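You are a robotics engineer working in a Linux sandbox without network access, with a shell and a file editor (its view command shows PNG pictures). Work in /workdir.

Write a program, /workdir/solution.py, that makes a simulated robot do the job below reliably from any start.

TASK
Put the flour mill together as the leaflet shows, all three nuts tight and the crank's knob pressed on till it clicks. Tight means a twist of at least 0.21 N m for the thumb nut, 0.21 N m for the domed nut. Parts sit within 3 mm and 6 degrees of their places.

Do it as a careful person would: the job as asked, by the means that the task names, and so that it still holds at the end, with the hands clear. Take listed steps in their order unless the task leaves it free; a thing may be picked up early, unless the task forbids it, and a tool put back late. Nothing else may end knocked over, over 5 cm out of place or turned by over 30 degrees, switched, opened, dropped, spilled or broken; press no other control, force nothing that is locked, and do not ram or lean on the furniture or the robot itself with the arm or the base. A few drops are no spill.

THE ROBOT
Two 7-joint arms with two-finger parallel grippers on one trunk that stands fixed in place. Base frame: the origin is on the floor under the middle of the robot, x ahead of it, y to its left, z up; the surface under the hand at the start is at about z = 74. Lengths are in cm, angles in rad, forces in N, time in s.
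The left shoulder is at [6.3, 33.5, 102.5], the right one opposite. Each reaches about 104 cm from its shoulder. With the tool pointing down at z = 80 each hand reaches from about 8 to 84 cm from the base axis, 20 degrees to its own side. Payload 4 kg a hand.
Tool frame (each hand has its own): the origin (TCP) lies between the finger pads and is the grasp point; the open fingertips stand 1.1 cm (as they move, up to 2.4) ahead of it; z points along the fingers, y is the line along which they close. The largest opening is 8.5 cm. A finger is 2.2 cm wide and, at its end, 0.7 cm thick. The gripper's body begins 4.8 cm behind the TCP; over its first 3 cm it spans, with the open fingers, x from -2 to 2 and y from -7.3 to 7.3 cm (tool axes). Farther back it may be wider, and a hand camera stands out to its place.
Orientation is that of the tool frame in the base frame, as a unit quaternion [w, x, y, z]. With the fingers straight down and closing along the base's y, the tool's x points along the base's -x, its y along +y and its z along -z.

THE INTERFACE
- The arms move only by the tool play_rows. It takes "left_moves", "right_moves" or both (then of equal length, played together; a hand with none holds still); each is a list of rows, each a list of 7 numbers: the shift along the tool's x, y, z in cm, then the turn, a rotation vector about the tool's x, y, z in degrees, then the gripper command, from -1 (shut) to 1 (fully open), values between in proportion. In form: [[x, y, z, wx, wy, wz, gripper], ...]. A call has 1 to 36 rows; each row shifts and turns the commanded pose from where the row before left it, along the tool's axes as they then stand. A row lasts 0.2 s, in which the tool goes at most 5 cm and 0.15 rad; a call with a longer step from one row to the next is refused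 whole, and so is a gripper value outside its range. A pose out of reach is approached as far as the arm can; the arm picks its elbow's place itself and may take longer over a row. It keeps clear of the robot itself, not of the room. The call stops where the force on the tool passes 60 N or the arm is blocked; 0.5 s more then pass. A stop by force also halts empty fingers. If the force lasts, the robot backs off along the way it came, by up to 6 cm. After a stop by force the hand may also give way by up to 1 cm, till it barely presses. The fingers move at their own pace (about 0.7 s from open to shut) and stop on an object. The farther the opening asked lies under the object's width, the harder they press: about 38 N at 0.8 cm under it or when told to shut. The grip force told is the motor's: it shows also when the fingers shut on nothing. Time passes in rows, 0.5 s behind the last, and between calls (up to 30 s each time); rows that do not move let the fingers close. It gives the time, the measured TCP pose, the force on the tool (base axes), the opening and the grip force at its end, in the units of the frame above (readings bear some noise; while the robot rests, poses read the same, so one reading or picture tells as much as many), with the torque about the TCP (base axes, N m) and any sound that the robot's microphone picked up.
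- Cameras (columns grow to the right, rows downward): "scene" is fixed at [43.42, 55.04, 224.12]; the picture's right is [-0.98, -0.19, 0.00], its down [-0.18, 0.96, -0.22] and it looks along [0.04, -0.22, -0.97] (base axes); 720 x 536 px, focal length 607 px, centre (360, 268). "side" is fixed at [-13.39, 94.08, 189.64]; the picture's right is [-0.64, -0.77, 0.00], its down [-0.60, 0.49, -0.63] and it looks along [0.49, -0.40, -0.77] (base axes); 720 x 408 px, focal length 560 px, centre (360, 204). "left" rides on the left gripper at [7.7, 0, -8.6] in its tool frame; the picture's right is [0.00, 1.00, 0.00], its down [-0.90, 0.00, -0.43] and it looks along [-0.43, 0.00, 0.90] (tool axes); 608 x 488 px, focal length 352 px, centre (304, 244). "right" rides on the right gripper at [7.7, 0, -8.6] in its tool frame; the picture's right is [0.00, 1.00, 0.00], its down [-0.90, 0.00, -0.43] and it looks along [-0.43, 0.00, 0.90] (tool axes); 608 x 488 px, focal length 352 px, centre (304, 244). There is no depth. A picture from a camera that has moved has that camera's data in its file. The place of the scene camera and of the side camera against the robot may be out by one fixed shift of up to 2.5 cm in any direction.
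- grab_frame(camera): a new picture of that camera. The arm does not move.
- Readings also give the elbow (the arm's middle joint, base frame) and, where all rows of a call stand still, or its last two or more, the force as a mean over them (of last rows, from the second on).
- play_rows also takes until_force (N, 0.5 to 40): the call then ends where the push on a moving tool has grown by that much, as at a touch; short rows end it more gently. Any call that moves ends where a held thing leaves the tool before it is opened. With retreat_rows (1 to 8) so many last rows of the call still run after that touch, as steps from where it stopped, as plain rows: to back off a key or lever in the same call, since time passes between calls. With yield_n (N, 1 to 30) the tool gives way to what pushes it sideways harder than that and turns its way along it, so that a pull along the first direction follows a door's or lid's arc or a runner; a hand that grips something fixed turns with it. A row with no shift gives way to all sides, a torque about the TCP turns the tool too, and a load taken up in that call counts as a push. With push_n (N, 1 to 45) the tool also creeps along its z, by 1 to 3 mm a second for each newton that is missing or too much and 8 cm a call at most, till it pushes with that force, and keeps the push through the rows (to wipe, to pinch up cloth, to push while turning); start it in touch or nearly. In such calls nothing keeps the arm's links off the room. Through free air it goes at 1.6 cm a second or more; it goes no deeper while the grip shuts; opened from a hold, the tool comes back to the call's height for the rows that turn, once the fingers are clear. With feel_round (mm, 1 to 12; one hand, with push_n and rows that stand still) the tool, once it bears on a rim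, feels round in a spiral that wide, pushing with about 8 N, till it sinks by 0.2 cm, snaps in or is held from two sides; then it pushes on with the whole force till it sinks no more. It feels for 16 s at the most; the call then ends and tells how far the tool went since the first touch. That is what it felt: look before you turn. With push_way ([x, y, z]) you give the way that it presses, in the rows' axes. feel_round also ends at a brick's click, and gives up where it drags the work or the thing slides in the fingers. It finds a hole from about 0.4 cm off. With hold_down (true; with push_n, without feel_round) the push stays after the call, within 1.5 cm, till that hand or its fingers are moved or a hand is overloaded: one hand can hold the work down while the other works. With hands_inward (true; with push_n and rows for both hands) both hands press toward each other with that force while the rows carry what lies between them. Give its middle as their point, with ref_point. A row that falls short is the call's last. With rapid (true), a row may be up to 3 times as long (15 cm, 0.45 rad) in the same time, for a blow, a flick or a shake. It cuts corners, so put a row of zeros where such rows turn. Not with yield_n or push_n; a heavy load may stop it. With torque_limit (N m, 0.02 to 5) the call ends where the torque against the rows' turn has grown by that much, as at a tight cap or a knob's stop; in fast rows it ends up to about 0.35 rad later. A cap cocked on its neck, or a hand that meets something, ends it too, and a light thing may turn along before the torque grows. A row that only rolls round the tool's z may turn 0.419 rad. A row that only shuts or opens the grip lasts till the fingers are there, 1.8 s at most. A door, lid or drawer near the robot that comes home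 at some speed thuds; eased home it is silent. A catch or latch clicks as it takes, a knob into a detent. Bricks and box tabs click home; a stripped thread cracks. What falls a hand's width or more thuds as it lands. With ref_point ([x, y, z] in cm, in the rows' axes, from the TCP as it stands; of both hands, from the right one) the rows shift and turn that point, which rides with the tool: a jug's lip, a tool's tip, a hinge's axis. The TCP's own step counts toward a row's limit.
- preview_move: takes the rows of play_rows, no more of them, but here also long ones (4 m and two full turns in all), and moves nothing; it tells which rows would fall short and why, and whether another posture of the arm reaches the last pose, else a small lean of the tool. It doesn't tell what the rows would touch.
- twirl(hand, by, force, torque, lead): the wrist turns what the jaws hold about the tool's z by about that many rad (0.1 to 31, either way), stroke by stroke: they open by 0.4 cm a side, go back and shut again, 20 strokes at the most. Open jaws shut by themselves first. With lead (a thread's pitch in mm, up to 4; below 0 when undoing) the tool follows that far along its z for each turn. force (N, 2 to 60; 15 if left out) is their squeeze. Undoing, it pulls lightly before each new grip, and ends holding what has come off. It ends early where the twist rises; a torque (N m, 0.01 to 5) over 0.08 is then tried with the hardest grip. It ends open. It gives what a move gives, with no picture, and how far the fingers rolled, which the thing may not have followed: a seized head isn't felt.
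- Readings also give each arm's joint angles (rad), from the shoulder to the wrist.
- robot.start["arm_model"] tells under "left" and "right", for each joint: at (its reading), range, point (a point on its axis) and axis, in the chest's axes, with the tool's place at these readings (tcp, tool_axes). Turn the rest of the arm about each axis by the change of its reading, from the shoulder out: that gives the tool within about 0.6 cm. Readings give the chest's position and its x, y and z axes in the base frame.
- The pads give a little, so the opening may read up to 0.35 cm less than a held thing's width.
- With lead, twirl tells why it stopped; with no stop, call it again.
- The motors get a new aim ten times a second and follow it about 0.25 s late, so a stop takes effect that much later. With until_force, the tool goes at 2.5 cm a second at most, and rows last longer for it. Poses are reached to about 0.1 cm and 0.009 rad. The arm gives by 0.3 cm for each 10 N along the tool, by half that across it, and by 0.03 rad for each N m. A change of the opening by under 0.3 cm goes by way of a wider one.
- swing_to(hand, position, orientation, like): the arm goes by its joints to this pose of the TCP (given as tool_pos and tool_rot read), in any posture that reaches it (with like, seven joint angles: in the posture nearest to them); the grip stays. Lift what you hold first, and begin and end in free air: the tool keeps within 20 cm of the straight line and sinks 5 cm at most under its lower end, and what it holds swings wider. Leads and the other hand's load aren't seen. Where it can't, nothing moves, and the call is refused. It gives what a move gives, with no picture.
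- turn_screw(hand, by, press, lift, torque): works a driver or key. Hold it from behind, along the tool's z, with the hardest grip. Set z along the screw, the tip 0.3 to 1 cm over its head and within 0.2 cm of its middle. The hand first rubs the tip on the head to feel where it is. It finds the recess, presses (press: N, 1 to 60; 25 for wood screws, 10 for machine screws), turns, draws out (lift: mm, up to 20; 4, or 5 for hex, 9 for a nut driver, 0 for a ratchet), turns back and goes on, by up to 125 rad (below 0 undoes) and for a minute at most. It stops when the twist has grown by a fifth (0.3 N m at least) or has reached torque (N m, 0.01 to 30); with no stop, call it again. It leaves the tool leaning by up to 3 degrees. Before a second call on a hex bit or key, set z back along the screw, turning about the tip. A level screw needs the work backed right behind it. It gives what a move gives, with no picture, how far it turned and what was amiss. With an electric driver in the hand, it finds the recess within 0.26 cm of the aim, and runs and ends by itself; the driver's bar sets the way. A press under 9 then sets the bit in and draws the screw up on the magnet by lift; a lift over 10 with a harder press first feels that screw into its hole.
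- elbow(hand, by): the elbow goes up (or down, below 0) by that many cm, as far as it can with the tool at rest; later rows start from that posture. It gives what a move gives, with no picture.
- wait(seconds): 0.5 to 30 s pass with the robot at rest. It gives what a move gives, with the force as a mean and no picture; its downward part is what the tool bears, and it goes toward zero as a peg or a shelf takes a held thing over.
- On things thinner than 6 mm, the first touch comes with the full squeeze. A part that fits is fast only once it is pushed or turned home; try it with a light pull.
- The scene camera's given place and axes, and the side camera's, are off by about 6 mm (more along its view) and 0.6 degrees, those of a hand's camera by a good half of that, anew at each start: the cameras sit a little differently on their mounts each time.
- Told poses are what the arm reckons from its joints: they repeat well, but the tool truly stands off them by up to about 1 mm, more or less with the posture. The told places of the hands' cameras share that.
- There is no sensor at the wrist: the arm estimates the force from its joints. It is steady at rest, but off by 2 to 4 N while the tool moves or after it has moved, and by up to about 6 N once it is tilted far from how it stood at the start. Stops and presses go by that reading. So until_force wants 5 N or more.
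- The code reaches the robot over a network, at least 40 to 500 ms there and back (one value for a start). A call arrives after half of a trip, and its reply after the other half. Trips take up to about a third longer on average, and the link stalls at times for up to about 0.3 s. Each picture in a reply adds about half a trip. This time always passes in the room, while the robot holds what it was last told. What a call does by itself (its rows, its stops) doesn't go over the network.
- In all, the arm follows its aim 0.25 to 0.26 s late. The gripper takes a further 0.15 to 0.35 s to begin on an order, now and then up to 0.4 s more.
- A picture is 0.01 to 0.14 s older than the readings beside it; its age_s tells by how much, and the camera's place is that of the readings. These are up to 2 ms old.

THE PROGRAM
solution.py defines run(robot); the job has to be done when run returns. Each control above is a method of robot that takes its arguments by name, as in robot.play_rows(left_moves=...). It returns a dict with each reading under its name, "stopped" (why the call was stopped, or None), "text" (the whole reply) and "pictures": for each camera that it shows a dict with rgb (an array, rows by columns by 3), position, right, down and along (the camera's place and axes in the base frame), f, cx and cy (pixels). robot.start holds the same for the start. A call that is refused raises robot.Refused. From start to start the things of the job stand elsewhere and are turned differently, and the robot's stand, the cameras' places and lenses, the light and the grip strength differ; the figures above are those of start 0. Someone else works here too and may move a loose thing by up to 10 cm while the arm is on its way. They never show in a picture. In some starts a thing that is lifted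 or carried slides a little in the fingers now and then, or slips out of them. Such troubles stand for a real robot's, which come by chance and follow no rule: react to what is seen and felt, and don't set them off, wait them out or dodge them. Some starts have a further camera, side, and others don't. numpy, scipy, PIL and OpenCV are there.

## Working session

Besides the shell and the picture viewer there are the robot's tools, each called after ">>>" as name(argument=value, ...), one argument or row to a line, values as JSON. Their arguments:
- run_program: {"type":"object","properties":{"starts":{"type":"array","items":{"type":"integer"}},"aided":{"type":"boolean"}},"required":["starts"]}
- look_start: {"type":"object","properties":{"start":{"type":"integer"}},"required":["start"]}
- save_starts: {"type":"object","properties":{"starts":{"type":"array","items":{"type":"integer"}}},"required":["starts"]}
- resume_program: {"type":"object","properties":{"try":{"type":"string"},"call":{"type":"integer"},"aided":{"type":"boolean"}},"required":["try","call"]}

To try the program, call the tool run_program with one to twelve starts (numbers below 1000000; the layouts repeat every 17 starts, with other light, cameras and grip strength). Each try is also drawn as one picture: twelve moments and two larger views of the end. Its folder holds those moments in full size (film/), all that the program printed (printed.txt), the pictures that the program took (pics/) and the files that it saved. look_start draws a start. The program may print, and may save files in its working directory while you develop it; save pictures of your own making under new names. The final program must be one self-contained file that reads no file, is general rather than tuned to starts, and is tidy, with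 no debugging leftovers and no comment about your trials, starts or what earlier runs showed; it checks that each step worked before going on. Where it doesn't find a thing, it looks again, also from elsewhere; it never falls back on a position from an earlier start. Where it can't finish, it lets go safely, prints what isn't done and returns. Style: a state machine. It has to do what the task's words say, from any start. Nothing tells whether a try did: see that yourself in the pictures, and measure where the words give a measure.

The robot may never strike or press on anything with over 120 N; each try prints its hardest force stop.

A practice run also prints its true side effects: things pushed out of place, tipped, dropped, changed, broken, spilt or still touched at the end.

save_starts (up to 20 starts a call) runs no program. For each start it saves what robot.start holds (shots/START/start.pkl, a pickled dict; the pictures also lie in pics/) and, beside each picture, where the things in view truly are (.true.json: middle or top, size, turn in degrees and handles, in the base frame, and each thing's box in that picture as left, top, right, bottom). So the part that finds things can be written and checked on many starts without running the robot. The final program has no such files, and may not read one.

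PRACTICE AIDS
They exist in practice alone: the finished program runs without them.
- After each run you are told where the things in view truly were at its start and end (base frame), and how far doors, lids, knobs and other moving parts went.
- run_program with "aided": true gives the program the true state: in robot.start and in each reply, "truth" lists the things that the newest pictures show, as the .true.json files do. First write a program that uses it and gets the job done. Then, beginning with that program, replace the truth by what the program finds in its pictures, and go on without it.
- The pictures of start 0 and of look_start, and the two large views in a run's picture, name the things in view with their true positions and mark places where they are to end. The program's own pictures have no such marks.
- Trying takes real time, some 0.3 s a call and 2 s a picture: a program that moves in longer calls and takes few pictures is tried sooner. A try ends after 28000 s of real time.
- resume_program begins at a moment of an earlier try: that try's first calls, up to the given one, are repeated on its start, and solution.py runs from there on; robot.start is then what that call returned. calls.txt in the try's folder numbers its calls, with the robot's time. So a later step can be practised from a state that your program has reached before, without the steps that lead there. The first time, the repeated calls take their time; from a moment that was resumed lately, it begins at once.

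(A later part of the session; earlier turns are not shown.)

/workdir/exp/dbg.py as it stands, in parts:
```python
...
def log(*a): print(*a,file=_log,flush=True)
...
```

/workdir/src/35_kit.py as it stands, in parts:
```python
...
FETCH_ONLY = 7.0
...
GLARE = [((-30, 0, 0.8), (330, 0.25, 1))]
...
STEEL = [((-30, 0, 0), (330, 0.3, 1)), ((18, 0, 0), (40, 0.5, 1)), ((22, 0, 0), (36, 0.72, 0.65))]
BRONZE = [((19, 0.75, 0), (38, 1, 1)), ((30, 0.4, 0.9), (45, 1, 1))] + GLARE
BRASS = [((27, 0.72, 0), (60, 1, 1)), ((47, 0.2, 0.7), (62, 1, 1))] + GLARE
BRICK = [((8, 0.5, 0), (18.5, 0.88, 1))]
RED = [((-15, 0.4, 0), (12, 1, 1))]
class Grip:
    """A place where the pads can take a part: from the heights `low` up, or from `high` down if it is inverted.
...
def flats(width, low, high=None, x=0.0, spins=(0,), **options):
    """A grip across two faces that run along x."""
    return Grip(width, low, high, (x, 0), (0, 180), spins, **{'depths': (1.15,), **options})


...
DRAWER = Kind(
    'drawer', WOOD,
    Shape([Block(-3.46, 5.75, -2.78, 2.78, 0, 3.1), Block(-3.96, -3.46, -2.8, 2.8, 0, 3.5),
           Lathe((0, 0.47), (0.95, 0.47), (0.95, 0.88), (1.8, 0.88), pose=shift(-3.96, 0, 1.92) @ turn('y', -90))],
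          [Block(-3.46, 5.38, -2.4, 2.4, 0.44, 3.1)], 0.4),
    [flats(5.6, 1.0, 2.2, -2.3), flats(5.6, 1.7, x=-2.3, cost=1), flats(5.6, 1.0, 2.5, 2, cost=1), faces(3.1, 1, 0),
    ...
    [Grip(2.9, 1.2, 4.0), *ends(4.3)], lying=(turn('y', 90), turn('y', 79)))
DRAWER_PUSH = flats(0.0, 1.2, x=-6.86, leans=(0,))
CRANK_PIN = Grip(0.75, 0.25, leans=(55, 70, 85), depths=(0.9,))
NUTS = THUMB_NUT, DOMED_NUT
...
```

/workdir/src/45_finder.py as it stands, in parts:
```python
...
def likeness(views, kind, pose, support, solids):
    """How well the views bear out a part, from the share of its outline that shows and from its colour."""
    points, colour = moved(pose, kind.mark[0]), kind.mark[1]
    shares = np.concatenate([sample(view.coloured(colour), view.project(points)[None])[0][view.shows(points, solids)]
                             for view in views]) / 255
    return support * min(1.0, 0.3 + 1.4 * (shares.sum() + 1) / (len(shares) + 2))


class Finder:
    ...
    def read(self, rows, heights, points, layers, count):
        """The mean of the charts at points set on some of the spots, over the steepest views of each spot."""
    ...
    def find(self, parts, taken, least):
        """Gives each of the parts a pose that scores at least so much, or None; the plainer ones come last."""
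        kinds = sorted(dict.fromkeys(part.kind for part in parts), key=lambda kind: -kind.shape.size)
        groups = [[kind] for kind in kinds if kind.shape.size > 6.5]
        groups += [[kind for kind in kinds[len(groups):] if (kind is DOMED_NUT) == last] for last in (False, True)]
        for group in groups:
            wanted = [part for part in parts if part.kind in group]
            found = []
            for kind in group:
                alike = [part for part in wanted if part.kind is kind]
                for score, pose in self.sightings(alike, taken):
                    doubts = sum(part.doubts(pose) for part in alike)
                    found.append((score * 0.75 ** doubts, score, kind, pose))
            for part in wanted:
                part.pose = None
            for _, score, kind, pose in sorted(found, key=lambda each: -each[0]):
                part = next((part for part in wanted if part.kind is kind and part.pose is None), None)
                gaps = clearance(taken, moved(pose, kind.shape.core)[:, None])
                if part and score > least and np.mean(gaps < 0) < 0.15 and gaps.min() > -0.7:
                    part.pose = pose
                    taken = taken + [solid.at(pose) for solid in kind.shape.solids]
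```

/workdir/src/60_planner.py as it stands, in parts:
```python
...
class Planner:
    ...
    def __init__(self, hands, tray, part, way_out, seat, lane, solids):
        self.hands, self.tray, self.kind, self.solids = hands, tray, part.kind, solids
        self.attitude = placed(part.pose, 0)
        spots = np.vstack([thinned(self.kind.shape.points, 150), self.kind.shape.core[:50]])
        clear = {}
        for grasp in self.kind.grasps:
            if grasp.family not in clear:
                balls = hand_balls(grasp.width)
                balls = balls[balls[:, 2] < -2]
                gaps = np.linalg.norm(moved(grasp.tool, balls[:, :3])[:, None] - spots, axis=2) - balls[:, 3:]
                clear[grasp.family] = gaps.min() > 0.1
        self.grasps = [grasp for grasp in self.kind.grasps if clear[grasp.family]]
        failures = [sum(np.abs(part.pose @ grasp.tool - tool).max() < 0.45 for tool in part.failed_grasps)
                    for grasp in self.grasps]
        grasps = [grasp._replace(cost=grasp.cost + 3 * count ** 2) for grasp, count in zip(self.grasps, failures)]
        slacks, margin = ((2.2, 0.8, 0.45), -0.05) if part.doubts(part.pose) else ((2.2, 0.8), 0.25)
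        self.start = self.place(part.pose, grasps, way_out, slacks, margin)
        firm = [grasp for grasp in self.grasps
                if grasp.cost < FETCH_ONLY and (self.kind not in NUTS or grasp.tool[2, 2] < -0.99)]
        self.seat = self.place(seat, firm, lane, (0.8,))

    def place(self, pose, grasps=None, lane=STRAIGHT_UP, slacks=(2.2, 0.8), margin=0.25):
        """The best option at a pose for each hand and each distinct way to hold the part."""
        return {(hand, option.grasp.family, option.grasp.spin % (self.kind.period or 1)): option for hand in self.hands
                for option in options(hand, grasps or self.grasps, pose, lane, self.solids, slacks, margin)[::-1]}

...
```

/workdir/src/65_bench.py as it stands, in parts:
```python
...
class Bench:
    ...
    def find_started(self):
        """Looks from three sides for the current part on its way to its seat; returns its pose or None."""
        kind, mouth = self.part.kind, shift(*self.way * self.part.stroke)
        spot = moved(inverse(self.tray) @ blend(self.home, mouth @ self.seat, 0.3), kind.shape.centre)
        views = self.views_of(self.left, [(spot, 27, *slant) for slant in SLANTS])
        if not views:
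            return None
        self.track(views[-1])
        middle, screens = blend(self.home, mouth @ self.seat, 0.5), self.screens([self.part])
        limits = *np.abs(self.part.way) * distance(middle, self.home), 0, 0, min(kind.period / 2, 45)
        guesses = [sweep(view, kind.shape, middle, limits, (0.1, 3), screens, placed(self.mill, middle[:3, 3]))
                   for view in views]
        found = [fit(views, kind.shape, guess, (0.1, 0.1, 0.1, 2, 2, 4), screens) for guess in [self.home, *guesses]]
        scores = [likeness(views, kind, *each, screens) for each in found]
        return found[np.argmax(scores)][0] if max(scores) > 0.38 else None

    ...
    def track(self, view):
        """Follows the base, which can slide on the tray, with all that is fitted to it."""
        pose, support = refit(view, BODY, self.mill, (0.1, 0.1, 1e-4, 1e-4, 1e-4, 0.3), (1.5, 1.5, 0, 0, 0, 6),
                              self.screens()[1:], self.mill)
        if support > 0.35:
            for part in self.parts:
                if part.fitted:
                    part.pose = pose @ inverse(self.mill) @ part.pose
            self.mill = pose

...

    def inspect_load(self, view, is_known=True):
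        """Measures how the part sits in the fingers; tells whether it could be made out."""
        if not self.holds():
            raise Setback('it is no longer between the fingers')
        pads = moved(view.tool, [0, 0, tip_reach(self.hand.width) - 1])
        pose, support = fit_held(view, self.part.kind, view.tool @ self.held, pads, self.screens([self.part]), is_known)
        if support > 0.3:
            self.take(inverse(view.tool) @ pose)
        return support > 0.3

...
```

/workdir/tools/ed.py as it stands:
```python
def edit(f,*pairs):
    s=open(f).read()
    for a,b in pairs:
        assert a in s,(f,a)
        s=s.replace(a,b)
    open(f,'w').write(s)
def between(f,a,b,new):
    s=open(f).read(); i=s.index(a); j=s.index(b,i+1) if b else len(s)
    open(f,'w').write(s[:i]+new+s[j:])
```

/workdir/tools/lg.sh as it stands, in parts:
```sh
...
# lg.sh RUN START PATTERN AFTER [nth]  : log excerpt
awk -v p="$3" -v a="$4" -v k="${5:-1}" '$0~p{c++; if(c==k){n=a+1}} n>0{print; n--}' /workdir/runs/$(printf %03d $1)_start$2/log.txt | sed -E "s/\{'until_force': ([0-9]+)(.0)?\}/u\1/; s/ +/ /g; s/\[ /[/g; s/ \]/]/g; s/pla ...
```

```bash
cd /workdir && export OMP_NUM_THREADS=1 OPENBLAS_NUM_THREADS=1; python - <<'E'
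exec(open('tools/ed.py').read())
edit('src/35_kit.py',
 ("BRONZE = [((19, 0.75, 0), (38, 1, 1)), ((30, 0.4, 0.9), (45, 1, 1))] + GLARE","BRONZE = [((19, 0.75, 0), (38, 1, 1)), ((28, 0.4, 0.65), (45, 1, 1))] + GLARE"),
 ("BRASS = [((27, 0.72, 0), (60, 1, 1)), ((47, 0.2, 0.7), (62, 1, 1))] + GLARE","BRASS = [((23, 0.9, 0), (27, 1, 1)), ((27, 0.72, 0), (60, 1, 1)), ((42, 0.2, 0.6), (62, 1, 1))] + GLARE"),
 ("BRICK = [((8, 0.5, 0), (18.5, 0.88, 1))]","BRICK = [((6, 0.5, 0), (18, 0.88, 1)), ((18, 0.5, 0.3), (25, 0.8, 1))]"),
 ("DRAWER_PUSH = flats(0.0, 1.2, x=-6.86, leans=(0,))","DRAWER_PUSH = Grip(0.0, 1.2, at=(-6.86, 0), spins=(0,), leans=(0,))"))
edit('src/45_finder.py',
 ("return support * min(1.0, 0.3 + 1.4 * (shares.sum() + 1) / (len(shares) + 2))","return support * min(1.0, max(0.3, 2 * support - 1) + 1.4 * (shares.sum() + 1) / (len(shares) + 2))"),
 ("""                    found.append((score * 0.75 ** doubts, score, kind, pose))
""","""                    found.append((score * 0.75 ** doubts, score, kind, pose))
                found += [(0, 1, kind, part.pose) for part in alike if part.pose is not None]
"""),
 ('"""Gives each of the parts a pose that scores at least so much, or None; the plainer ones come last."""','"""Gives each part a pose that scores at least so much, else its old one, or None; plain parts come last."""'))
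edit('src/65_bench.py',("if max(scores) > 0.38 else None","if max(scores) > 0.28 else None"),("        if support > 0.35:\n            for part in self.parts:","        if support > 0.48:\n            for part in self.parts:"))
edit('src/60_planner.py',("""        firm = [grasp for grasp in self.grasps
                if grasp.cost < FETCH_ONLY and (self.kind not in NUTS or grasp.tool[2, 2] < -0.99)]
        self.seat = self.place(seat, firm, lane, (0.8,))
""","""        self.seat = self.place(seat, [grasp for grasp in self.grasps if self.can_fit(grasp)], lane, (0.8,))

    def can_fit(self, grasp):
        \"\"\"A nut has to be held along its axis, and a drawer so that the camera sees the mill.\"\"\"
        if self.kind in NUTS and grasp.tool[2, 2] > -0.99 or self.kind is DRAWER and grasp.tool[0, 0] < -0.1:
            return False
        return grasp.cost < FETCH_ONLY
"""))
E
sed -i "s/, '(head pan[^}]*)'//" tools/lg.sh; sed -i 's#s/inspect_load/load/"#s/inspect_load/load/; s/\\{.head pan[^}]*\\}//"#' tools/lg.sh; cat tools/lg.sh
W=150 tools/lg.sh 15 49 "^APPROACH knob" 75
```

```text
#!/bin/bash
# lg.sh RUN START PATTERN AFTER [nth]  : log excerpt
awk -v p="$3" -v a="$4" -v k="${5:-1}" '$0~p{c++; if(c==k){n=a+1}} n>0{print; n--}' /workdir/runs/$(printf %03d $1)_start$2/log.txt | sed -E "s/\{'until_force': ([0-9]+)(.0)?\}/u\1/; s/ +/ /g; s/\[ /[/g; s/ \]/]/g; s/play_/p/; s/-0\. /0 /g; s/0\. /0 /g; s/inspect_load/load/; s/\{.head pan[^}]*\}//" | cut -c1-${W:-170}
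APPROACH knob cpu 214 
 #635 2036s r p1 [0.12 -10.89 101.4] F [0 -2 0] w 3.0 
 #636 2037s r p3 [0.14 -10.78 104.18] F [-1 -3 0] w 3.0 
 #637 2038s r p2 [0.08 -10.89 104.42] F [0 -4 -1] w 3.0 
 #638 2040s l swing [-6.93 23.52 109.87] F [0 0 0] w 5.04 
 #639 2043s l swing [-23.06 38.43 112.01] F [0 0 -1] w 5.04 
 #640 2054s r swing [2.38 -47.69 90.01] F [1 0 3] w 3.0 
 #641 2055s r swing [2.39 -47.68 82.59] F [1 -2 1] w 3.0 
 #642 2057s r p1 [2.31 -47.66 82.6] F [0 -1 1] w 5.07 
 look v125 call 643
 fit measure KNOB sup 0.62 c [2.42 -46.97 75.33] d [0.01 -0.01 -0.] rot [1.3 -0.4 -0.2] yaw -98.3 tilt 80.2
 fit measure KNOB sup 0.62 c [2.42 -46.97 75.33] d [0.01 -0.01 -0.] rot [1.3 -0.4 -0.2] yaw -98.3 tilt 80.2
 likeness 0.62
 move right cost 8.5 fam (0, 0, 70, 1.15) w 2.9 spin 0 open 5.1 -> (array([-14.95, -0.19, 75.2]), 0, 0)
PICK knob cpu 216 
 #644 2058s r p2 [2.28 -47.65 81.55] F [-2 -1 4] w 5.07 
 #645 2061s r p10 u8 [2.34 -47.7 76.63] F [-1 -3 0] w 5.07 
 #646 2062s r p2 [2.34 -47.69 76.64] F [-1 -2 0] w 5.07 
 #647 2064s r p1 [2.34 -47.7 76.63] F [-1 -2 0] w 2.88 
 #648 2066s r p6 [2.39 -47.66 82.73] F [0 -1 0] w 2.88 part [2.81 -44.84 81.06] 
 look v126 call 649
 fit load KNOB sup 0.72 c [2.5 -46.88 81.41] d [0 0.04 0.02] rot [-0.1 -0.3 0.] yaw -98.4 tilt 80.0
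SET_DOWN knob cpu 217 
 #650 2071s r swing [2.46 -47.63 111.07] F [1 -2 2] w 2.88 part [2.87 -44.77 109.4] 
 #651 2074s r swing [4.07 -23.27 109.24] F [0 -2 2] w 2.88 part [2.97 -20.45 107.86] 
 #652 2077s r swing [-1.31 -5.23 110.12] F [0 0 3] w 2.88 part [-2.79 -2.97 108.16] 
 #653 2080s r swing [-8.88 2.34 111.03] F [1 -3 3] w 2.88 part [-9.5 4.07 108.25] 
 #654 2083s r swing [-15.89 -0.83 111.04] F [1 -1 2] w 2.88 part [-14.95 -0.17 107.91] 
 #655 2086s r swing [-15.92 -0.9 84.29] F [0 -2 2] w 2.88 part [-14.98 -0.26 81.16] 
 look v127 call 656
 fit load KNOB sup 0.71 c [-14.97 -0.29 83.4] d [0.01 -0.01 0.03] rot [0 0.2 0.] yaw 34.8 tilt 0.2
 #657 2090s r p11 u8 [-15.85 -0.89 78.86] F [-2 -2 4] w 2.88 part [-14.9 -0.27 75.76] 
 #658 2092s r p6 u7 [-15.86 -0.9 78.26] F [-1 -1 5] w 2.88 part [-14.91 -0.27 75.16] 
 #659 2094s r p1 [-15.84 -0.87 78.17] F [0 -1 2] w 3.81 
 #660 2097s r p13 u12 [-15.91 -0.87 84.27] F [0 -4 0] w 3.81 
CHOOSE knob cpu 218 {'wswing_to': 674, 'wgrab_frame': 145, 'wprows': 1212, 'wtwirl': 1314}
APPROACH knob cpu 218 
 #661 2102s r swing [-15.88 -0.8 104.06] F [-1 -2 -1] w 3.81 
 #662 2104s r swing [-5.39 -11.04 103.75] F [-1 -2 3] w 3.81 
 #663 2107s r swing [-1.33 -28.65 104.84] F [-1 -1 2] w 3.81 
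 #664 2109s r swing [-7.47 -47.99 107.42] F [-3 -3 3] w 3.81 
 #665 2112s r swing [-23.01 -60.55 112.02] F [1 -1 3] w 3.81 
 #666 2115s l swing [-11.08 20.59 97.38] F [1 1 -2] w 5.04 
 #667 2118s l swing [-14.93 -0.18 84.75] F [1 0 0] w 5.04 
 #668 2119s l p1 [-14.9 -0.16 84.79] F [2 0 0] w 5.04 
 look v128 call 669
 fit measure KNOB sup 0.80 c [-14.9 -0.21 77.35] d [0.06 -0.02 0.] rot [0 0 -0.] yaw 34.9 tilt 0.0
 fit measure KNOB sup 0.80 c [-14.89 -0.21 77.35] d [-0.04 -0.02 0.] rot [0 0 0.] yaw 34.9 tilt 0.0
 likeness 0.80
 move left cost 0.8 fam (0, 0, 0, 1.15) w 2.9 spin 285 open 5.1 -> None
PICK knob cpu 220 
 #670 2120s l p2 [-14.95 -0.18 83.78] F [0 1 -1] w 5.04 
 #671 2123s l p11 u8 [-14.92 -0.19 78.85] F [2 2 0] w 5.04 
 #672 2125s l p2 [-14.93 -0.19 78.83] F [1 1 0] w 5.04 
 #673 2126s l p1 [-14.93 -0.19 78.83] F [0 1 1] w 2.79 
 #674 2128s l p6 [-14.93 -0.16 84.81] F [-1 0 -1] w 2.79 part [-14.91 -0.19 81.18] 
 look v129 call 675
 fit load KNOB sup 0.71 c [-14.91 -0.25 83.34] d [-0.03 -0.05 0.02] rot [-0.1 0 0.] yaw 34.8 tilt 0.1
CARRY knob cpu 221 
 #676 2132s l swing [-14.84 -0.06 97.07] F [-1 1 0] w 2.79 part [-14.83 -0.14 93.46] 
 #677 2136s l swing [-2.75 -9.37 107.05] F [0 1 0] w 2.79 part [-2.69 -9.42 103.44] 
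 look v130 call 678
 fit load KNOB sup 0.67 c [-2.74 -9.42 105.57] d [0 0 0.] rot [0 0 0.] yaw 89.7 tilt 0.1
 fit track BODY sup 0.72 c [-0.98 0.03 85.99] d [0.13 0.03 0.] rot [0 0 -0.] yaw -0.1 tilt 0.0
 fit track BODY sup 0.62 c [-0.48 0.06 85.99] d [0.02 -0.04 0.] rot [0 0 0.] yaw -0.1 tilt 0.0
 fit sight_crank CRANK sup 0.32 c [-0.06 -4.66 99.17] d [0.09 -0.02 -0.] rot [0 0 0.6] yaw -90.5 tilt 0.0
 fit sight_crank CRANK sup 0.33 c [-0.04 -4.64 99.17] d [0.01 0 -0.] rot [0 0 -0.2] yaw -90.1 tilt 0.0
 fit offset CRANK sup 0.49 c [-0.03 -4.77 99.17] d [0.03 -0.11 -0.] rot [0 0 -0.8] yaw -91.2 tilt 0.0
 #679 2140s l p3 [-0.17 -9.48 107.04] F [1 1 0] w 2.79 part [-0.11 -9.53 103.43] 
 #680 2141s l p4 u8 [-0.21 -9.56 105.5] F [0 1 0] w 2.79 part [-0.15 -9.6 101.89] 
 #681 2142s l p2 [-0.17 -9.54 105.07] F [0 0 0] w 2.79 part [-0.1 -9.59 101.46] 
 lead_in [-0.04 -0.11 -0.]
INSERT knob cpu 223 
 #682 2145s l p16 u7 [-0.15 -9.6 104.24] F [0 0 0] w 2.79 part [-0.09 -9.64 100.63] TOUCH 
 #683 2147s l p12 u7 [-0.16 -9.61 104.23] F [1 -1 2] w 2.79 part [-0.09 -9.66 100.62] TOUCH 
 #684 2148s l p12 u7 [-0.17 -9.59 104.23] F [0 0 2] w 2.79 part [-0.08 -9.65 100.62] TOUCH 
```

```bash
cd /workdir && W=130 tools/lg.sh 15 49 "^INSERT knob" 85 | grep -v "fit track"
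```

```text
INSERT knob cpu 223 
 #682 2145s l p16 u7 [-0.15 -9.6 104.24] F [0 0 0] w 2.79 part [-0.09 -9.64 100.63] TOUCH 
 #683 2147s l p12 u7 [-0.16 -9.61 104.23] F [1 -1 2] w 2.79 part [-0.09 -9.66 100.62] TOUCH 
 #684 2148s l p12 u7 [-0.17 -9.59 104.23] F [0 0 2] w 2.79 part [-0.08 -9.65 100.62] TOUCH 
 look v131 call 685
 fit load KNOB sup 0.67 c [-0.07 -9.64 102.8] d [0 0 0.] rot [0 0 0.] yaw 89.7 tilt 0.5
 wiggle at 2.04 reach 0.25
 #686 2152s l p2 [-0.2 -9.54 104.42] F [0 1 0] w 2.79 part [-0.15 -9.61 100.81] 
 #687 2153s l p1 u10 [-0.19 -9.55 104.45] F [0 0 -1] w 2.79 part [-0.13 -9.58 100.84] 
 #688 2160s l p34 u10 [-0.13 -9.53 104.18] F [0 2 9] w 2.79 part [-0.06 -9.58 100.57] 
 #689 2162s l p9 u7 [-0.12 -9.48 104.08] F [0 0 0] w 2.79 part [-0.06 -9.54 100.47] TOUCH 
 #690 2164s l p9 u7 [-0.16 -9.51 104.09] F [0 0 1] w 2.79 part [-0.11 -9.55 100.48] TOUCH 
 look v132 call 691
 fit load KNOB sup 0.63 c [-0.17 -9.63 102.67] d [-0.07 -0.06 0.07] rot [4.5 1.3 -0.] yaw 89.6 tilt 4.7
 wiggle at 2.04 reach 0.37
 #692 2167s l p2 [-0.18 -9.44 104.74] F [-1 1 0] w 2.79 part [-0.36 -9.58 101.21] 
 #693 2168s l p2 u10 [-0.2 -9.52 104.84] F [1 1 0] w 2.79 part [-0.13 -9.6 101.31] 
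 #694 2176s l p34 u10 [-0.26 -9.41 104.09] F [0 1 4] w 2.79 part [-0.17 -9.49 100.56] 
 #695 2177s l p9 u7 [-0.15 -9.42 104.1] F [1 2 2] w 2.79 part [-0.06 -9.5 100.57] TOUCH 
 #696 2179s l p9 u7 [-0.23 -9.48 104.08] F [0 1 2] w 2.79 part [-0.14 -9.56 100.55] TOUCH 
 look v133 call 697
 fit load KNOB sup 0.64 c [-0.16 -9.53 102.7] d [0 0 0.] rot [0 0 0.] yaw 89.6 tilt 0.1
 wiggle at 2.04 reach 0.49
 #698 2182s l p2 [-0.25 -9.38 104.84] F [0 1 -1] w 2.79 part [-0.16 -9.46 101.31] 
 #699 2184s l p1 u10 [-0.25 -9.41 104.87] F [0 1 0] w 2.79 part [-0.16 -9.49 101.34] 
 #700 2191s l p34 u10 [-0.22 -9.55 104.14] F [0 0 4] w 2.79 part [-0.13 -9.63 100.61] 
 #701 2193s l p9 u7 [-0.16 -9.54 104.04] F [0 -1 3] w 2.79 part [-0.07 -9.62 100.51] TOUCH 
 #702 2195s l p9 u7 [-0.26 -9.49 104.03] F [0 0 0] w 2.79 part [-0.17 -9.57 100.5] TOUCH 
 look v134 call 703
 fit load KNOB sup 0.54 c [-0.33 -9.66 102.56] d [-0.18 -0.04 -0.08] rot [0.1 0.1 0.] yaw 89.6 tilt 0.2
!! SETBACK insert knob it does not go on
RECOVER knob cpu 228 
 #704 2198s l p7 u12 [-0.24 -9.53 107.48] F [0 2 -1] w 2.79 part [-0.33 -9.66 103.86] 
CARRY knob cpu 228 
 #705 2200s l swing [-2.5 -9.34 107.15] F [0 1 0] w 2.79 part [-2.59 -9.46 103.53] 
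 look v135 call 706
 fit load KNOB sup 0.54 c [-2.66 -9.41 105.57] d [0 0 0.] rot [0 0 0.] yaw 89.6 tilt 0.3
 fit sight_crank CRANK sup 0.15 c [-0.09 -4.66 99.17] d [-0.03 0 -0.] rot [0 0 -0.4] yaw -90.9 tilt 0.0
 fit sight_crank CRANK sup 0.27 c [-0.44 -4.65 99.17] d [0.01 0 -0.] rot [0 0 -0.1] yaw -95.3 tilt 0.0
 fit offset CRANK sup 0.46 c [-0.44 -4.78 99.17] d [0 -0.13 -0.] rot [0 0 -0.7] yaw -96.0 tilt 0.0
 #707 2203s l p2 [-0.85 -9.41 107.03] F [0 1 -2] w 2.79 part [-0.95 -9.54 103.42] 
 #708 2205s l p3 u8 [-0.86 -9.44 105.54] F [1 0 0] w 2.79 part [-0.96 -9.57 101.93] 
 #709 2206s l p2 [-0.87 -9.45 105.09] F [2 2 0] w 2.79 part [-0.97 -9.58 101.48] 
 lead_in [-0.06 -0.13 0.]
INSERT knob cpu 230 
 #710 2209s l p16 u7 [-0.79 -9.55 103.89] F [0 0 2] w 2.79 part [-0.87 -9.66 100.28] TOUCH 
 #711 2211s l p10 u7 [-0.88 -9.51 103.9] F [0 0 2] w 2.85 part [-0.96 -9.63 100.29] TOUCH 
 #712 2212s l p10 u7 [-0.86 -9.53 103.89] F [0 1 2] w 2.85 part [-0.94 -9.64 100.28] TOUCH 
 look v136 call 713
 fit load KNOB sup 0.48 c [-0.87 -9.64 102.53] d [0 0 0.] rot [0 0 0.] yaw 89.6 tilt 0.2
 wiggle at 1.76 reach 0.25
 #714 2215s l p2 [-0.81 -9.51 104.16] F [0 0 0] w 2.85 part [-0.9 -9.62 100.55] 
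 #715 2216s l p1 u10 [-0.88 -9.5 104.2] F [2 1 -1] w 2.85 part [-0.96 -9.61 100.59] 
 #716 2224s l p34 u10 [-0.83 -9.45 103.29] F [0 0 0] w 2.85 part [-0.92 -9.56 99.68] 
 #717 2226s l p8 u7 [-0.92 -9.57 102.48] F [-1 -1 1] w 2.85 part [-0.98 -9.69 98.87] TOUCH 
 #718 2228s l p3 u7 [-0.87 -9.66 102.32] F [0 -2 4] w 2.85 part [-0.95 -9.78 98.71] 
 look v137 call 719
 fit load KNOB sup 0.51 c [-1. -9.78 100.86] d [0 0 0.] rot [0 0 0.] yaw 89.3 tilt 0.3
PRESS knob cpu 233 
 #720 2232s l p10 {'push_n': 14} [-0.85 -9.78 101.55] F [0 -3 14] w 2.85 part [-0.9 -9.9 97.93] {'heard': 'snap'}
 #721 2233s l p2 [-0.88 -9.79 101.57] F [0 -4 12] w 2.85 part [-0.93 -9.91 97.95] 
 #722 2235s l p3 u10 [-0.01 -9.85 101.54] F [0 -3 16] w 2.85 part [-0.06 -10 97.92] 
RELEASE knob cpu 233 
 #723 2236s l p1 [-0.02 -9.84 101.46] F [0 1 -1] w 3.81 
 #724 2240s l p12 u12 [-0.06 -9.48 106.57] F [1 1 1] w 3.81 
CHECK knob cpu 233 
 look v138 call 725
 fit measure KNOB sup 0.23 c [-0.01 -9.6 100.77] d [0 -0.09 -0.] rot [0 0 0.] yaw 94.5 tilt 0.0
 fit measure KNOB sup 0.72 c [0.31 -9.77 100.77] d [0.03 0.04 -0.] rot [0 0 0.] yaw 94.5 tilt 0.0
 likeness 0.72
CHOOSE knob cpu 233 {'wswing_to': 700, 'wgrab_frame': 161, 'wprows': 1439, 'wtwirl': 1314}
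FINISH knob cpu 233 {'wswing_to': 700, 'wgrab_frame': 161, 'wprows': 1439, 'wtwirl': 1314}
 #726 2245s l swing [-4.93 20.22 109.71] F [1 2 0] w 3.81 
 #727 2248s l swing [-23.37 38.4 112.01] F [0 1 0] w 3.81 
```

```bash
cd /workdir && ls runs/015_start49 | grep -v "^[vs][0-9]"; for r in runs/01[2-5]_start*; do awk -v r=$r '/^CHECK knob/{f=1} f&&/fit measure KNOB/{l=$0} /^INSERT knob/{k=1} k&&/wiggle at/{w=w" "$3} /push_n/{p=$0} END{if(l){gsub(/ +/," ",l); gsub(/ +/," ",p); match(p,/F \[[^]]*\]/); pf=substr(p,RSTART,RLENGTH); match(p,/part \[[^]]*\]/); print r, substr(l,18,40), pf, substr(p,RSTART,RLENGTH), "wig",w}}' $r/log.txt; done
```

```text
calls.txt
film
film.png
fits.pkl
full.txt
log.txt
pics
printed.txt
solution.py
runs/012_start19  sup 0.67 c [ 0.19 -9.8 100.77] d [-0. 0 F [-2 -1 13] part [ 0.19 -9.64 98.27] wig 
runs/012_start24  sup 0.74 c [ 0.15 -9.66 100.77] d [-0.0 F [-1 -1 14] part [-0.16 -9.64 98.47] wig 
runs/012_start25  sup 0.56 c [ 0.19 -9.83 100.77] d [-0.  F [-2 -1 14] part [ 0.33 -9.72 98.25] wig 
runs/012_start26  sup 0.77 c [ 0.17 -9.56 100.77] d [ 0.0   wig 
runs/012_start29  sup 0.80 c [ 0.24 -9.71 100.77] d [ 0.0   wig 
runs/012_start33  sup 0.59 c [ -0.04 -9.77 100.77] d [-0. F [ 0 -4 14] part [-1.81 -9.5 98.19] wig 
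runs/014_start34  sup 0.71 c [ 0.27 -9.75 100.77] d [ 0.0 F [-1 0 13] part [ 0.95 -9.62 98.26] wig 
runs/014_start35  sup 0.64 c [ 0.41 -9.52 100.77] d [-0.0 F [ 0 -3 13] part [ 0.43 -9.74 98.08] wig 
runs/014_start37  sup 0.65 c [ -0.08 -9.41 100.77] d [-0.   wig 
runs/014_start38  sup 0.67 c [ 0.04 -9.75 100.77] d [ 0.0 F [-2 0 13] part [-1.61 -9.58 98.34] wig 
runs/014_start39  sup 0.65 c [ 0.06 -9.53 100.77] d [ 0.0   wig 
runs/014_start40  sup 0.72 c [ -0.02 -9.61 100.77] d [ 0. F [ 2 0 14] part [-0.09 -9.7 98.43] wig 
runs/014_start44  sup 0.79 c [ -0.19 -9.63 100.77] d [-0. F [ 0 0 13] part [ 0.2 -9.67 98.23] wig 
runs/014_start45  sup 0.75 c [ 0.25 -9.78 100.77] d [-0.0 F [ 0 -2 14] part [ 0.88 -9.67 98.23] wig 
runs/014_start47  sup 0.71 c [ -0.02 -9.79 100.77] d [-0.   wig 
runs/014_start48  sup 0.66 c [ 0. -9.68 100.77] d [-0.04    wig 
runs/015_start101  sup 0.64 c [ 0.04 -9.81 100.77] d [ 0.0 F [ 0 -2 10] part [ 0.1 -9.71 97.58] wig 
runs/015_start136  sup 0.71 c [ -0.02 -9.69 100.77] d [ 0. F [-2 -2 14] part [-0.4 -9.63 98.32] wig 
runs/015_start308  sup 0.72 c [ 0.13 -9.54 100.77] d [ 0.0 F [-2 -5 13] part [ 0.63 -9.7 98.52] wig  2.18 1.30
runs/015_start411  sup 0.66 c [ 0.17 -9.73 100.77] d [-0.0   wig 
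runs/015_start49  sup 0.72 c [ 0.31 -9.77 100.77] d [ 0.0 F [ 0 -3 14] part [-0.9 -9.9 97.93] wig  2.04 2.04 2.04 1.76
runs/015_start514  sup 0.54 c [ 0.04 -9.86 100.77] d [ 0.0 F [ 0 1 14] part [ 0.79 -9.77 98.2 ] wig 
runs/015_start617  sup 0.79 c [ 0.04 -9.65 100.77] d [-0.0   wig 
runs/015_start720  sup 0.71 c [ -0.13 -9.75 100.77] d [-0. F [ 0 -1 13] part [-0.25 -9.72 98.35] wig 
```

```bash
cd /workdir && n=$(grep -n "SETBACK" runs/015_start308/log.txt | head -1 | cut -d: -f1); grep -n "SETBACK" runs/015_start308/log.txt; cat > tools/ll.sh <<'E'
#!/bin/bash
# ll.sh RUN START FROM TO : log lines
sed -n "$3,$4p" /workdir/runs/$(printf %03d $1)_start$2/log.txt | sed -E "s/\{'until_force': ([0-9]+)(.0)?\}/u\1/; s/ +/ /g; s/\[ /[/g; s/ \]/]/g; s/play_/p/; s/-0\. /0 /g; s/0\. /0 /g; s/inspect_load/load/; s/\{.head pan[^}]*\}//" | cut -c1-${W:-160}
E
chmod +x tools/ll.sh; W=200 tools/ll.sh 15 308 $((n-20)) $((n+12))
```

```text
192:!! SETBACK pick drawer it does not sit in the fingers as it should
214:!! SETBACK approach drawer it is no longer where it was
330:!! SETBACK set_down drawer the left arm stopped short
334:!! SETBACK set_down drawer the left arm stopped short
1350:!! SETBACK approach knob it is no longer where it was
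 #115 279s l p13 u12 [-5.36 31.34 89.81] F [-1 -1 -1] w 6.55 
CHOOSE drawer cpu 77 {'wswing_to': 220, 'wgrab_frame': 34, 'wprows': 130}
APPROACH drawer cpu 78 
 #116 286s l swing [-11.87 20.87 89.03] F [1 3 -1] w 6.55 
 #117 289s l swing [-3.1 29.13 97.05] F [2 4 1] w 6.55 
 #118 291s l swing [-3.06 29.16 85.6] F [2 2 2] w 6.55 
 #119 292s l p1 [-3.08 29.2 85.58] F [2 3 2] w 7.85 
 look v29 call 120
 fit measure DRAWER sup 0.37 c [-3.86 30.19 80.98] d [0.11 0.11 0.02] rot [-0.7 1.3 0.1] yaw -44.1 tilt 91.3
 fit measure DRAWER sup 0.27 c [-3.54 30.93 80.96] d [0.02 -0.05 0.] rot [-0.1 -0.9 -0.] yaw -59.6 tilt 89.1
 likeness 0.37
 move left cost 13.5 fam (0, 0, 55, 1.15) w 5.6 spin 0 open 7.8 -> (array([-3.96, 30.07, 75.2]), -45, 0)
PICK drawer cpu 80 
 #121 294s l p2 [-3. 29.3 84.67] F [2 2 1] w 7.85 
 #122 297s l p11 u8 [-2.95 29.29 79.51] F [2 3 2] w 7.85 
 #123 298s l p2 [-2.95 29.32 79.56] F [1 3 1] w 7.85 
 #124 301s l p1 [-2.95 29.3 79.55] F [1 3 1] w 5.65 
 #125 303s l p6 [-3.02 29.31 85.64] F [1 3 1] w 5.65 part [-5.18 31.42 87.1] 
 look v30 call 126
 fit load DRAWER sup 0.30 c [-3.89 30.17 87.05] d [0.02 -0.01 -0.01] rot [0 -0.1 0.] yaw -44.1 tilt 91.2
!! SETBACK pick drawer it does not sit in the fingers as it should
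RECOVER drawer cpu 82 
SET_DOWN drawer cpu 82 
 #127 309s l swing [2.97 40.9 86.53] F [0 -1 0] w 5.65 part [0.18 42.37 85.38] 
 #129 313s l p13 [-2.52 30.06 97.01] F [-2 -3 0] w 5.65 part [-3.92 30.07 93.96] 
 #130 316s l swing [-2.54 30.05 84.2] F [-2 -2 0] w 5.65 part [-3.94 30.05 81.15] 
 look v31 call 131
 fit load DRAWER sup 0.25 c [-3.98 30.1 82.93] d [0 0 0.] rot [0 0 0.] yaw 0.1 tilt 0.1
 #132 321s l p11 u8 [-2.57 30.17 78.9] F [-2 -2 1] w 5.65 part [-3.97 30.17 75.85] 
 #133 323s l p14 u7 [-2.58 30.12 78.52] F [-1 -3 2] w 5.65 part [-3.96 30.11 75.47] TOUCH 
 #134 324s l p1 [-2.6 30.11 78.5] F [-2 -3 0] w 6.55 
 #135 328s l p12 u12 [-2.57 30.17 84.22] F [-4 -3 0] w 6.55 
CHOOSE drawer cpu 83 {'wswing_to': 245, 'wgrab_frame': 38, 'wprows': 169}
```

```bash
cd /workdir && export OMP_NUM_THREADS=1 OPENBLAS_NUM_THREADS=1; W=150 tools/ll.sh 15 308 78 420 | grep -v "swing.*F \[[^]]*\] w [0-9.]* \(part \[[^]]*\] \)\?$" | grep -v " p[0-9]* .*\(\] \|[0-9] \)$" | grep -v "fit track" | head -150; cat tools/vw.py
```

```text
 found knob (array([-7.77, -31.09, 77.35]), 0)
CHOOSE cpu 61 {'wswing_to': 97, 'wgrab_frame': 24}
APPROACH drawer cpu 63 
 look v21 call 58
 fit measure DRAWER sup 0.68 c [0.29 26.49 76.95] d [0.05 0.12 -0.] rot [0 0 -0.1] yaw -0.0 tilt 0.0
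 fit measure DRAWER sup 0.68 c [0.29 26.49 76.95] d [-0.05 0.02 -0.] rot [0 0 -0.1] yaw -0.0 tilt 0.0
 likeness 0.68
 move left cost 3.5 fam (0, 0, 0, 1.15) w 5.6 spin 0 open 7.8 -> None
PICK drawer cpu 64 
 look v22 call 64
 fit load DRAWER sup 0.65 c [0.31 26.48 82.8] d [0.02 -0.01 0.02] rot [0 -0.6 -0.1] yaw -0.1 tilt 0.6
CARRY drawer cpu 65 
 look v23 call 73
 fit load DRAWER sup 0.68 c [-13.34 4.68 82.98] d [0 0 0.] rot [0 0 0.] yaw -0.1 tilt 0.1
 lead_in [0 0 0.15]
INSERT drawer cpu 68 
 look v24 call 79
 fit load DRAWER sup 0.52 c [-6.94 4.75 78.04] d [0 0 0.] rot [0 0 0.] yaw -0.1 tilt 0.0
RELEASE drawer cpu 69 
SHUT drawer cpu 69 
 #86 214s l p11 u7 [-9.34 4.72 79.83] F [-1 0 -2] w 0.0 TOUCH 
CHECK drawer cpu 69 
 look v25 call 88
 fit measure DRAWER sup 0.61 c [-2.35 4.77 77.95] d [0 0.07 0.] rot [0 0 -0.1] yaw -0.1 tilt 0.0
 fit measure DRAWER sup 0.65 c [-2.36 4.79 77.95] d [0 -0.01 -0.] rot [0 0 0.] yaw 0.0 tilt 0.0
 likeness 0.61
CHOOSE drawer cpu 70 {'wswing_to': 161, 'wgrab_frame': 31, 'wprows': 95}
APPROACH drawer cpu 71 
 look v26 call 93
 fit measure DRAWER sup 0.76 c [0.26 17.3 76.99] d [0.05 -0.14 -0.01] rot [0.7 -0.2 -0.5] yaw 128.7 tilt 179.3
 fit measure DRAWER sup 0.76 c [0.26 17.29 76.99] d [-0.05 0.05 -0.02] rot [0.5 -0.2 -0.5] yaw 164.0 tilt 179.3
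 likeness 0.76
 move left cost 17.6 fam (1, 0, 35, 1.15) w 5.6 spin 0 open 7.8 -> (array([-5.21, 31.31, 80.95]), -45, 90)
PICK drawer cpu 74 
 look v27 call 99
 fit load DRAWER sup 0.64 c [0.26 17.4 82.79] d [-0.04 0.01 -0.2] rot [0 -2. -0.1] yaw 159.8 tilt 177.2
SET_DOWN drawer cpu 75 
 look v28 call 111
 fit load DRAWER sup 0.63 c [-3.94 30.03 86.96] d [0.03 -0.03 -0.03] rot [0 -0.2 0.3] yaw -44.6 tilt 89.7
CHOOSE drawer cpu 77 {'wswing_to': 220, 'wgrab_frame': 34, 'wprows': 130}
APPROACH drawer cpu 78 
 look v29 call 120
 fit measure DRAWER sup 0.37 c [-3.86 30.19 80.98] d [0.11 0.11 0.02] rot [-0.7 1.3 0.1] yaw -44.1 tilt 91.3
 fit measure DRAWER sup 0.27 c [-3.54 30.93 80.96] d [0.02 -0.05 0.] rot [-0.1 -0.9 -0.] yaw -59.6 tilt 89.1
 likeness 0.37
 move left cost 13.5 fam (0, 0, 55, 1.15) w 5.6 spin 0 open 7.8 -> (array([-3.96, 30.07, 75.2]), -45, 0)
PICK drawer cpu 80 
 look v30 call 126
 fit load DRAWER sup 0.30 c [-3.89 30.17 87.05] d [0.02 -0.01 -0.01] rot [0 -0.1 0.] yaw -44.1 tilt 91.2
!! SETBACK pick drawer it does not sit in the fingers as it should
RECOVER drawer cpu 82 
SET_DOWN drawer cpu 82 
 look v31 call 131
 fit load DRAWER sup 0.25 c [-3.98 30.1 82.93] d [0 0 0.] rot [0 0 0.] yaw 0.1 tilt 0.1
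 #133 323s l p14 u7 [-2.58 30.12 78.52] F [-1 -3 2] w 5.65 part [-3.96 30.11 75.47] TOUCH 
CHOOSE drawer cpu 83 {'wswing_to': 245, 'wgrab_frame': 38, 'wprows': 169}
APPROACH drawer cpu 85 
 look v32 call 140
 fit measure DRAWER sup 0.28 c [-3.96 30.1 76.95] d [0.02 0.02 0.] rot [0 0 0.4] yaw 0.4 tilt 0.0
 fit measure DRAWER sup 0.27 c [-3.95 30.13 76.95] d [0.02 -0.04 0.] rot [0 0 -0.1] yaw -0.1 tilt 0.0
 likeness 0.28
!! SETBACK approach drawer it is no longer where it was
RECOVER drawer cpu 86 
SEARCH drawer cpu 86 
 look v33 call 143
 look v34 call 145
 look v35 call 147
 look v36 call 149
 seen drawer 0.55 [-4. 30.2 77.] t178 | 0.50 [-4. 30.2 76.9] t176 | 0.41 [-4. 30.2 77.] t1 |
 look v37 call 151
 look v38 call 153
 look v39 call 156
 look v40 call 159
 look v41 call 161
 look v42 call 163
 look v43 call 165
 look v44 call 167
 look v45 call 169
 look v46 call 173
 look v47 call 176
 look v48 call 178
 look v49 call 181
 look v50 call 183
 look v51 call 185
 look v52 call 187
 look v53 call 189
 look v54 call 191
 look v55 call 193
 fit fit_square SPINDLE sup 0.60 c [2.78 -17.14 84.8] d [0.03 -0.05 -0.] rot [0.1 0.1 0.3] yaw 0.3 tilt 0.1
 fit fit_square SPINDLE sup 0.60 c [2.78 -17.14 84.8] d [0.03 -0.04 -0.] rot [0.1 0.1 -15.8] yaw 2.2 tilt 0.1
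 fit fit_square SPINDLE sup 0.60 c [2.78 -17.14 84.8] d [0.02 -0.04 -0.] rot [0 0.1 16.4] yaw -1.6 tilt 0.1
 fit fit_square SPINDLE sup 0.49 c [2.78 -17.14 84.8] d [0.03 -0.04 -0.] rot [0.1 0.1 -9.8] yaw 26.2 tilt 0.1
 fit fit_square SPINDLE sup 0.46 c [2.78 -17.14 84.8] d [0.03 -0.04 -0.] rot [0 0.2 -4.9] yaw -40.9 tilt 0.2
 seen drawer 0.60 [-4.1 30.1 76.9] t178 | 0.42 [-4. 30.1 77.] t0 | 0.16 [-2.3 30.1 76.9] t179 |
 seen domed nut 0.48 [7.2 -25.4 76.4] t0 | 0.41 [7.2 -25.4 76.2] t5 | 0.39 [7.1 -25.4 76.4] t6 |
 found drawer (array([-4.15, 30.14, 76.86]), 178)
CHOOSE drawer cpu 209 {'wswing_to': 365, 'wgrab_frame': 61, 'wprows': 171}
APPROACH drawer cpu 211 
 look v56 call 199
 fit measure DRAWER sup 0.64 c [-4.09 30.1 76.9] d [0.06 -0.04 0.04] rot [-0.2 0.7 0.4] yaw -53.4 tilt 178.0
 fit measure DRAWER sup 0.64 c [-4.07 30.11 76.9] d [-0.03 -0.03 0.04] rot [-0.4 0.7 0.5] yaw -44.9 tilt 177.9
 likeness 0.64
 move left cost 15.0 fam (1, 0, 35, 1.15) w 5.6 spin 0 open 7.8 -> (array([-5.21, 31.31, 80.95]), -45, 90)
PICK drawer cpu 213 
 look v57 call 205
 fit load DRAWER sup 0.62 c [-3.99 30.18 82.9] d [0.1 0.01 0.11] rot [0 0 0.2] yaw -55.6 tilt 178.1
SET_DOWN drawer cpu 215 
 look v58 call 207
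 fit load DRAWER sup 0.63 c [-3.94 30.03 87.04] d [0.05 -0.08 0.02] rot [0 -0.7 -0.1] yaw -45.2 tilt 89.3
CHOOSE drawer cpu 216 {'wswing_to': 421, 'wgrab_frame': 65, 'wprows': 205}
APPROACH drawer cpu 218 
 look v59 call 217
 fit measure DRAWER sup 0.66 c [-3.81 30.02 81.04] d [0.16 -0.06 0.09] rot [1.3 -0.1 0.] yaw -46.3 tilt 89.9
 fit measure DRAWER sup 0.65 c [-3.8 30.01 81.04] d [0.07 -0.07 0.09] rot [0.2 -0.3 0.] yaw -46.3 tilt 89.7
 likeness 0.66
 move left cost 12.9 fam (0, 0, 55, 1.15) w 5.6 spin 0 open 7.8 -> (array([-3.96, 30.08, 75.2]), 0, 0)
PICK drawer cpu 220 
 look v60 call 223
 fit load DRAWER sup 0.62 c [-3.67 29.96 87.] d [0.07 -0.09 0.05] rot [0 0.3 -0.2] yaw -46.4 tilt 90.2
SET_DOWN drawer cpu 221 
 #226 582s l p14 [-5.22 37.33 94.43] F [-3 -1 0] w 5.65 part [-2.77 38.24 91.25] stopped in row 11 (left hand): the arm was blocked (upper arm on some
!! SETBACK set_down drawer the left arm stopped short
RECOVER drawer cpu 222 
SET_DOWN drawer cpu 222 
 #228 584s l p6 [-5.26 35.43 94.91] F [-3 -1 -1] w 5.65 part [-2.63 36.2 91.83] stopped in row 3 (left hand): the arm was blocked (upper arm on someth
!! SETBACK set_down drawer the left arm stopped short
RECOVER drawer cpu 222 
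SET_DOWN drawer cpu 222 
 #229 587s l swing [-6.87 30.05 96.98] F [0 -3 -1] w 5.65 part [-3.92 30.07 94.1] {'stops so far': 2}
 #230 590s l swing [-6.93 30.06 84.04] F [-1 -3 -1] w 5.65 part [-3.96 30.06 81.18] {'stops so far': 2}
 look v61 call 231
 fit load DRAWER sup 0.69 c [-3.94 30.09 82.92] d [0.02 0 -0.02] rot [0 0.2 -0.] yaw -0.0 tilt 0.0
 #232 595s l p11 u8 [-6.95 30.1 78.59] F [-2 -3 -1] w 5.65 part [-3.97 30.1 75.7] {'stops so far': 2}
 #233 597s l p6 u7 [-6.94 30.1 78.36] F [-2 -3 0] w 5.65 part [-3.96 30.11 75.47] TOUCH {'stops so far': 2}
 #234 599s l p1 [-6.94 30.09 78.35] F [-2 -3 0] w 6.55 {'stops so far': 2}
 #235 602s l p12 u12 [-7.02 30.13 84.04] F [-2 -4 -2] w 6.55 {'stops so far': 2}
CHOOSE drawer cpu 223 {'wswing_to': 454, 'wgrab_frame': 68, 'wprows': 246}
APPROACH drawer cpu 225 
 #236 607s l swing [-6.98 30.09 97.01] F [-2 -2 0] w 6.55 {'stops so far': 2}
 #237 611s l swing [-8.31 46.97 89.74] F [-1 -2 0] w 6.55 {'stops so far': 2}
 #238 614s l swing [-6.27 30.03 84.16] F [1 1 -1] w 6.55 {'stops so far': 2}
 #239 616s l p1 [-6.28 30.06 84.17] F [0 0 -1] w 7.85 {'stops so far': 2}
 look v62 call 240
 fit measure DRAWER sup 0.67 c [-3.99 30.19 76.95] d [-0.02 0.11 0.] rot [0 0 -0.1] yaw -0.1 tilt 0.0
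 fit measure DRAWER sup 0.66 c [-3.99 30.19 76.95] d [-0.02 0.01 0.] rot [0 0 -0.1] yaw -0.1 tilt 0.0
 likeness 0.67
 move left cost 3.3 fam (0, 0, 0, 1.15) w 5.6 spin 0 open 7.8 -> None
PICK drawer cpu 226 
 #241 618s l p2 [-6.3 30.19 83.19] F [0 1 0] w 7.85 {'stops so far': 2}
 #242 620s l p11 u8 [-6.32 30.16 78.01] F [0 0 1] w 7.85 {'stops so far': 2}
from off import *
r=glob.glob(f'runs/{int(sys.argv[1]):03d}_start{sys.argv[2]}')[0]; ims=[]
F=[]; f=open(r+'/fits.pkl','rb')
try:
    while 1: F.append(pickle.load(f))
except EOFError: pass
for a in sys.argv[3:]:
    n=int(re.match(r'\d+',a)[0]); v=lv(f'{r}/v{n:03d}.pkl'); it={x[3]+x[2]:(getattr(globals()[x[3]],'shape',globals()[x[3]]),x[5],()) for x in sorted(F,key=lambda x:x[6]) if x[0]==n}
    it=list(it.values())
    if 'm' in a: it.append((MILL,v.d['mill'],()))
    ims.append(label(overlay(v,it,500,box=None if 'z' in a else (304,244,304),dots='n' not in a),f"{n} {v.d['tag']}"))
show(ims,min(3,len(ims)))
```

```bash
cd /workdir && export OMP_NUM_THREADS=1 OPENBLAS_NUM_THREADS=1; python tools/vw.py 15 308 26 28 29 30 58 59; grep -A2 "^# 22[5-8] " runs/015_start308/full.txt | cut -c1-420; grep -n "^22[4-9]\|^12[7-9]" runs/015_start308/calls.txt | cut -c1-400
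```

```text
# 226 play_rows time_s: 582.4
left_tool_pos: [43.03, 69.7, 94.37]
left_tool_rot: [-0.126, 0.912, -0.04, 0.389]
--
# 228 play_rows time_s: 584.1
left_tool_pos: [42.99, 67.8, 94.85]
left_tool_rot: [-0.106, 0.903, -0.028, 0.416]
127:127 312.9 s play_rows
128:128 315.7 s swing_to
129:129 316.0 s grab_frame
224:224 584.1 s play_rows
225:225 587.1 s swing_to
226:226 590.0 s swing_to
227:227 590.3 s grab_frame
228:228 595.0 s play_rows
229:229 597.2 s play_rows
```

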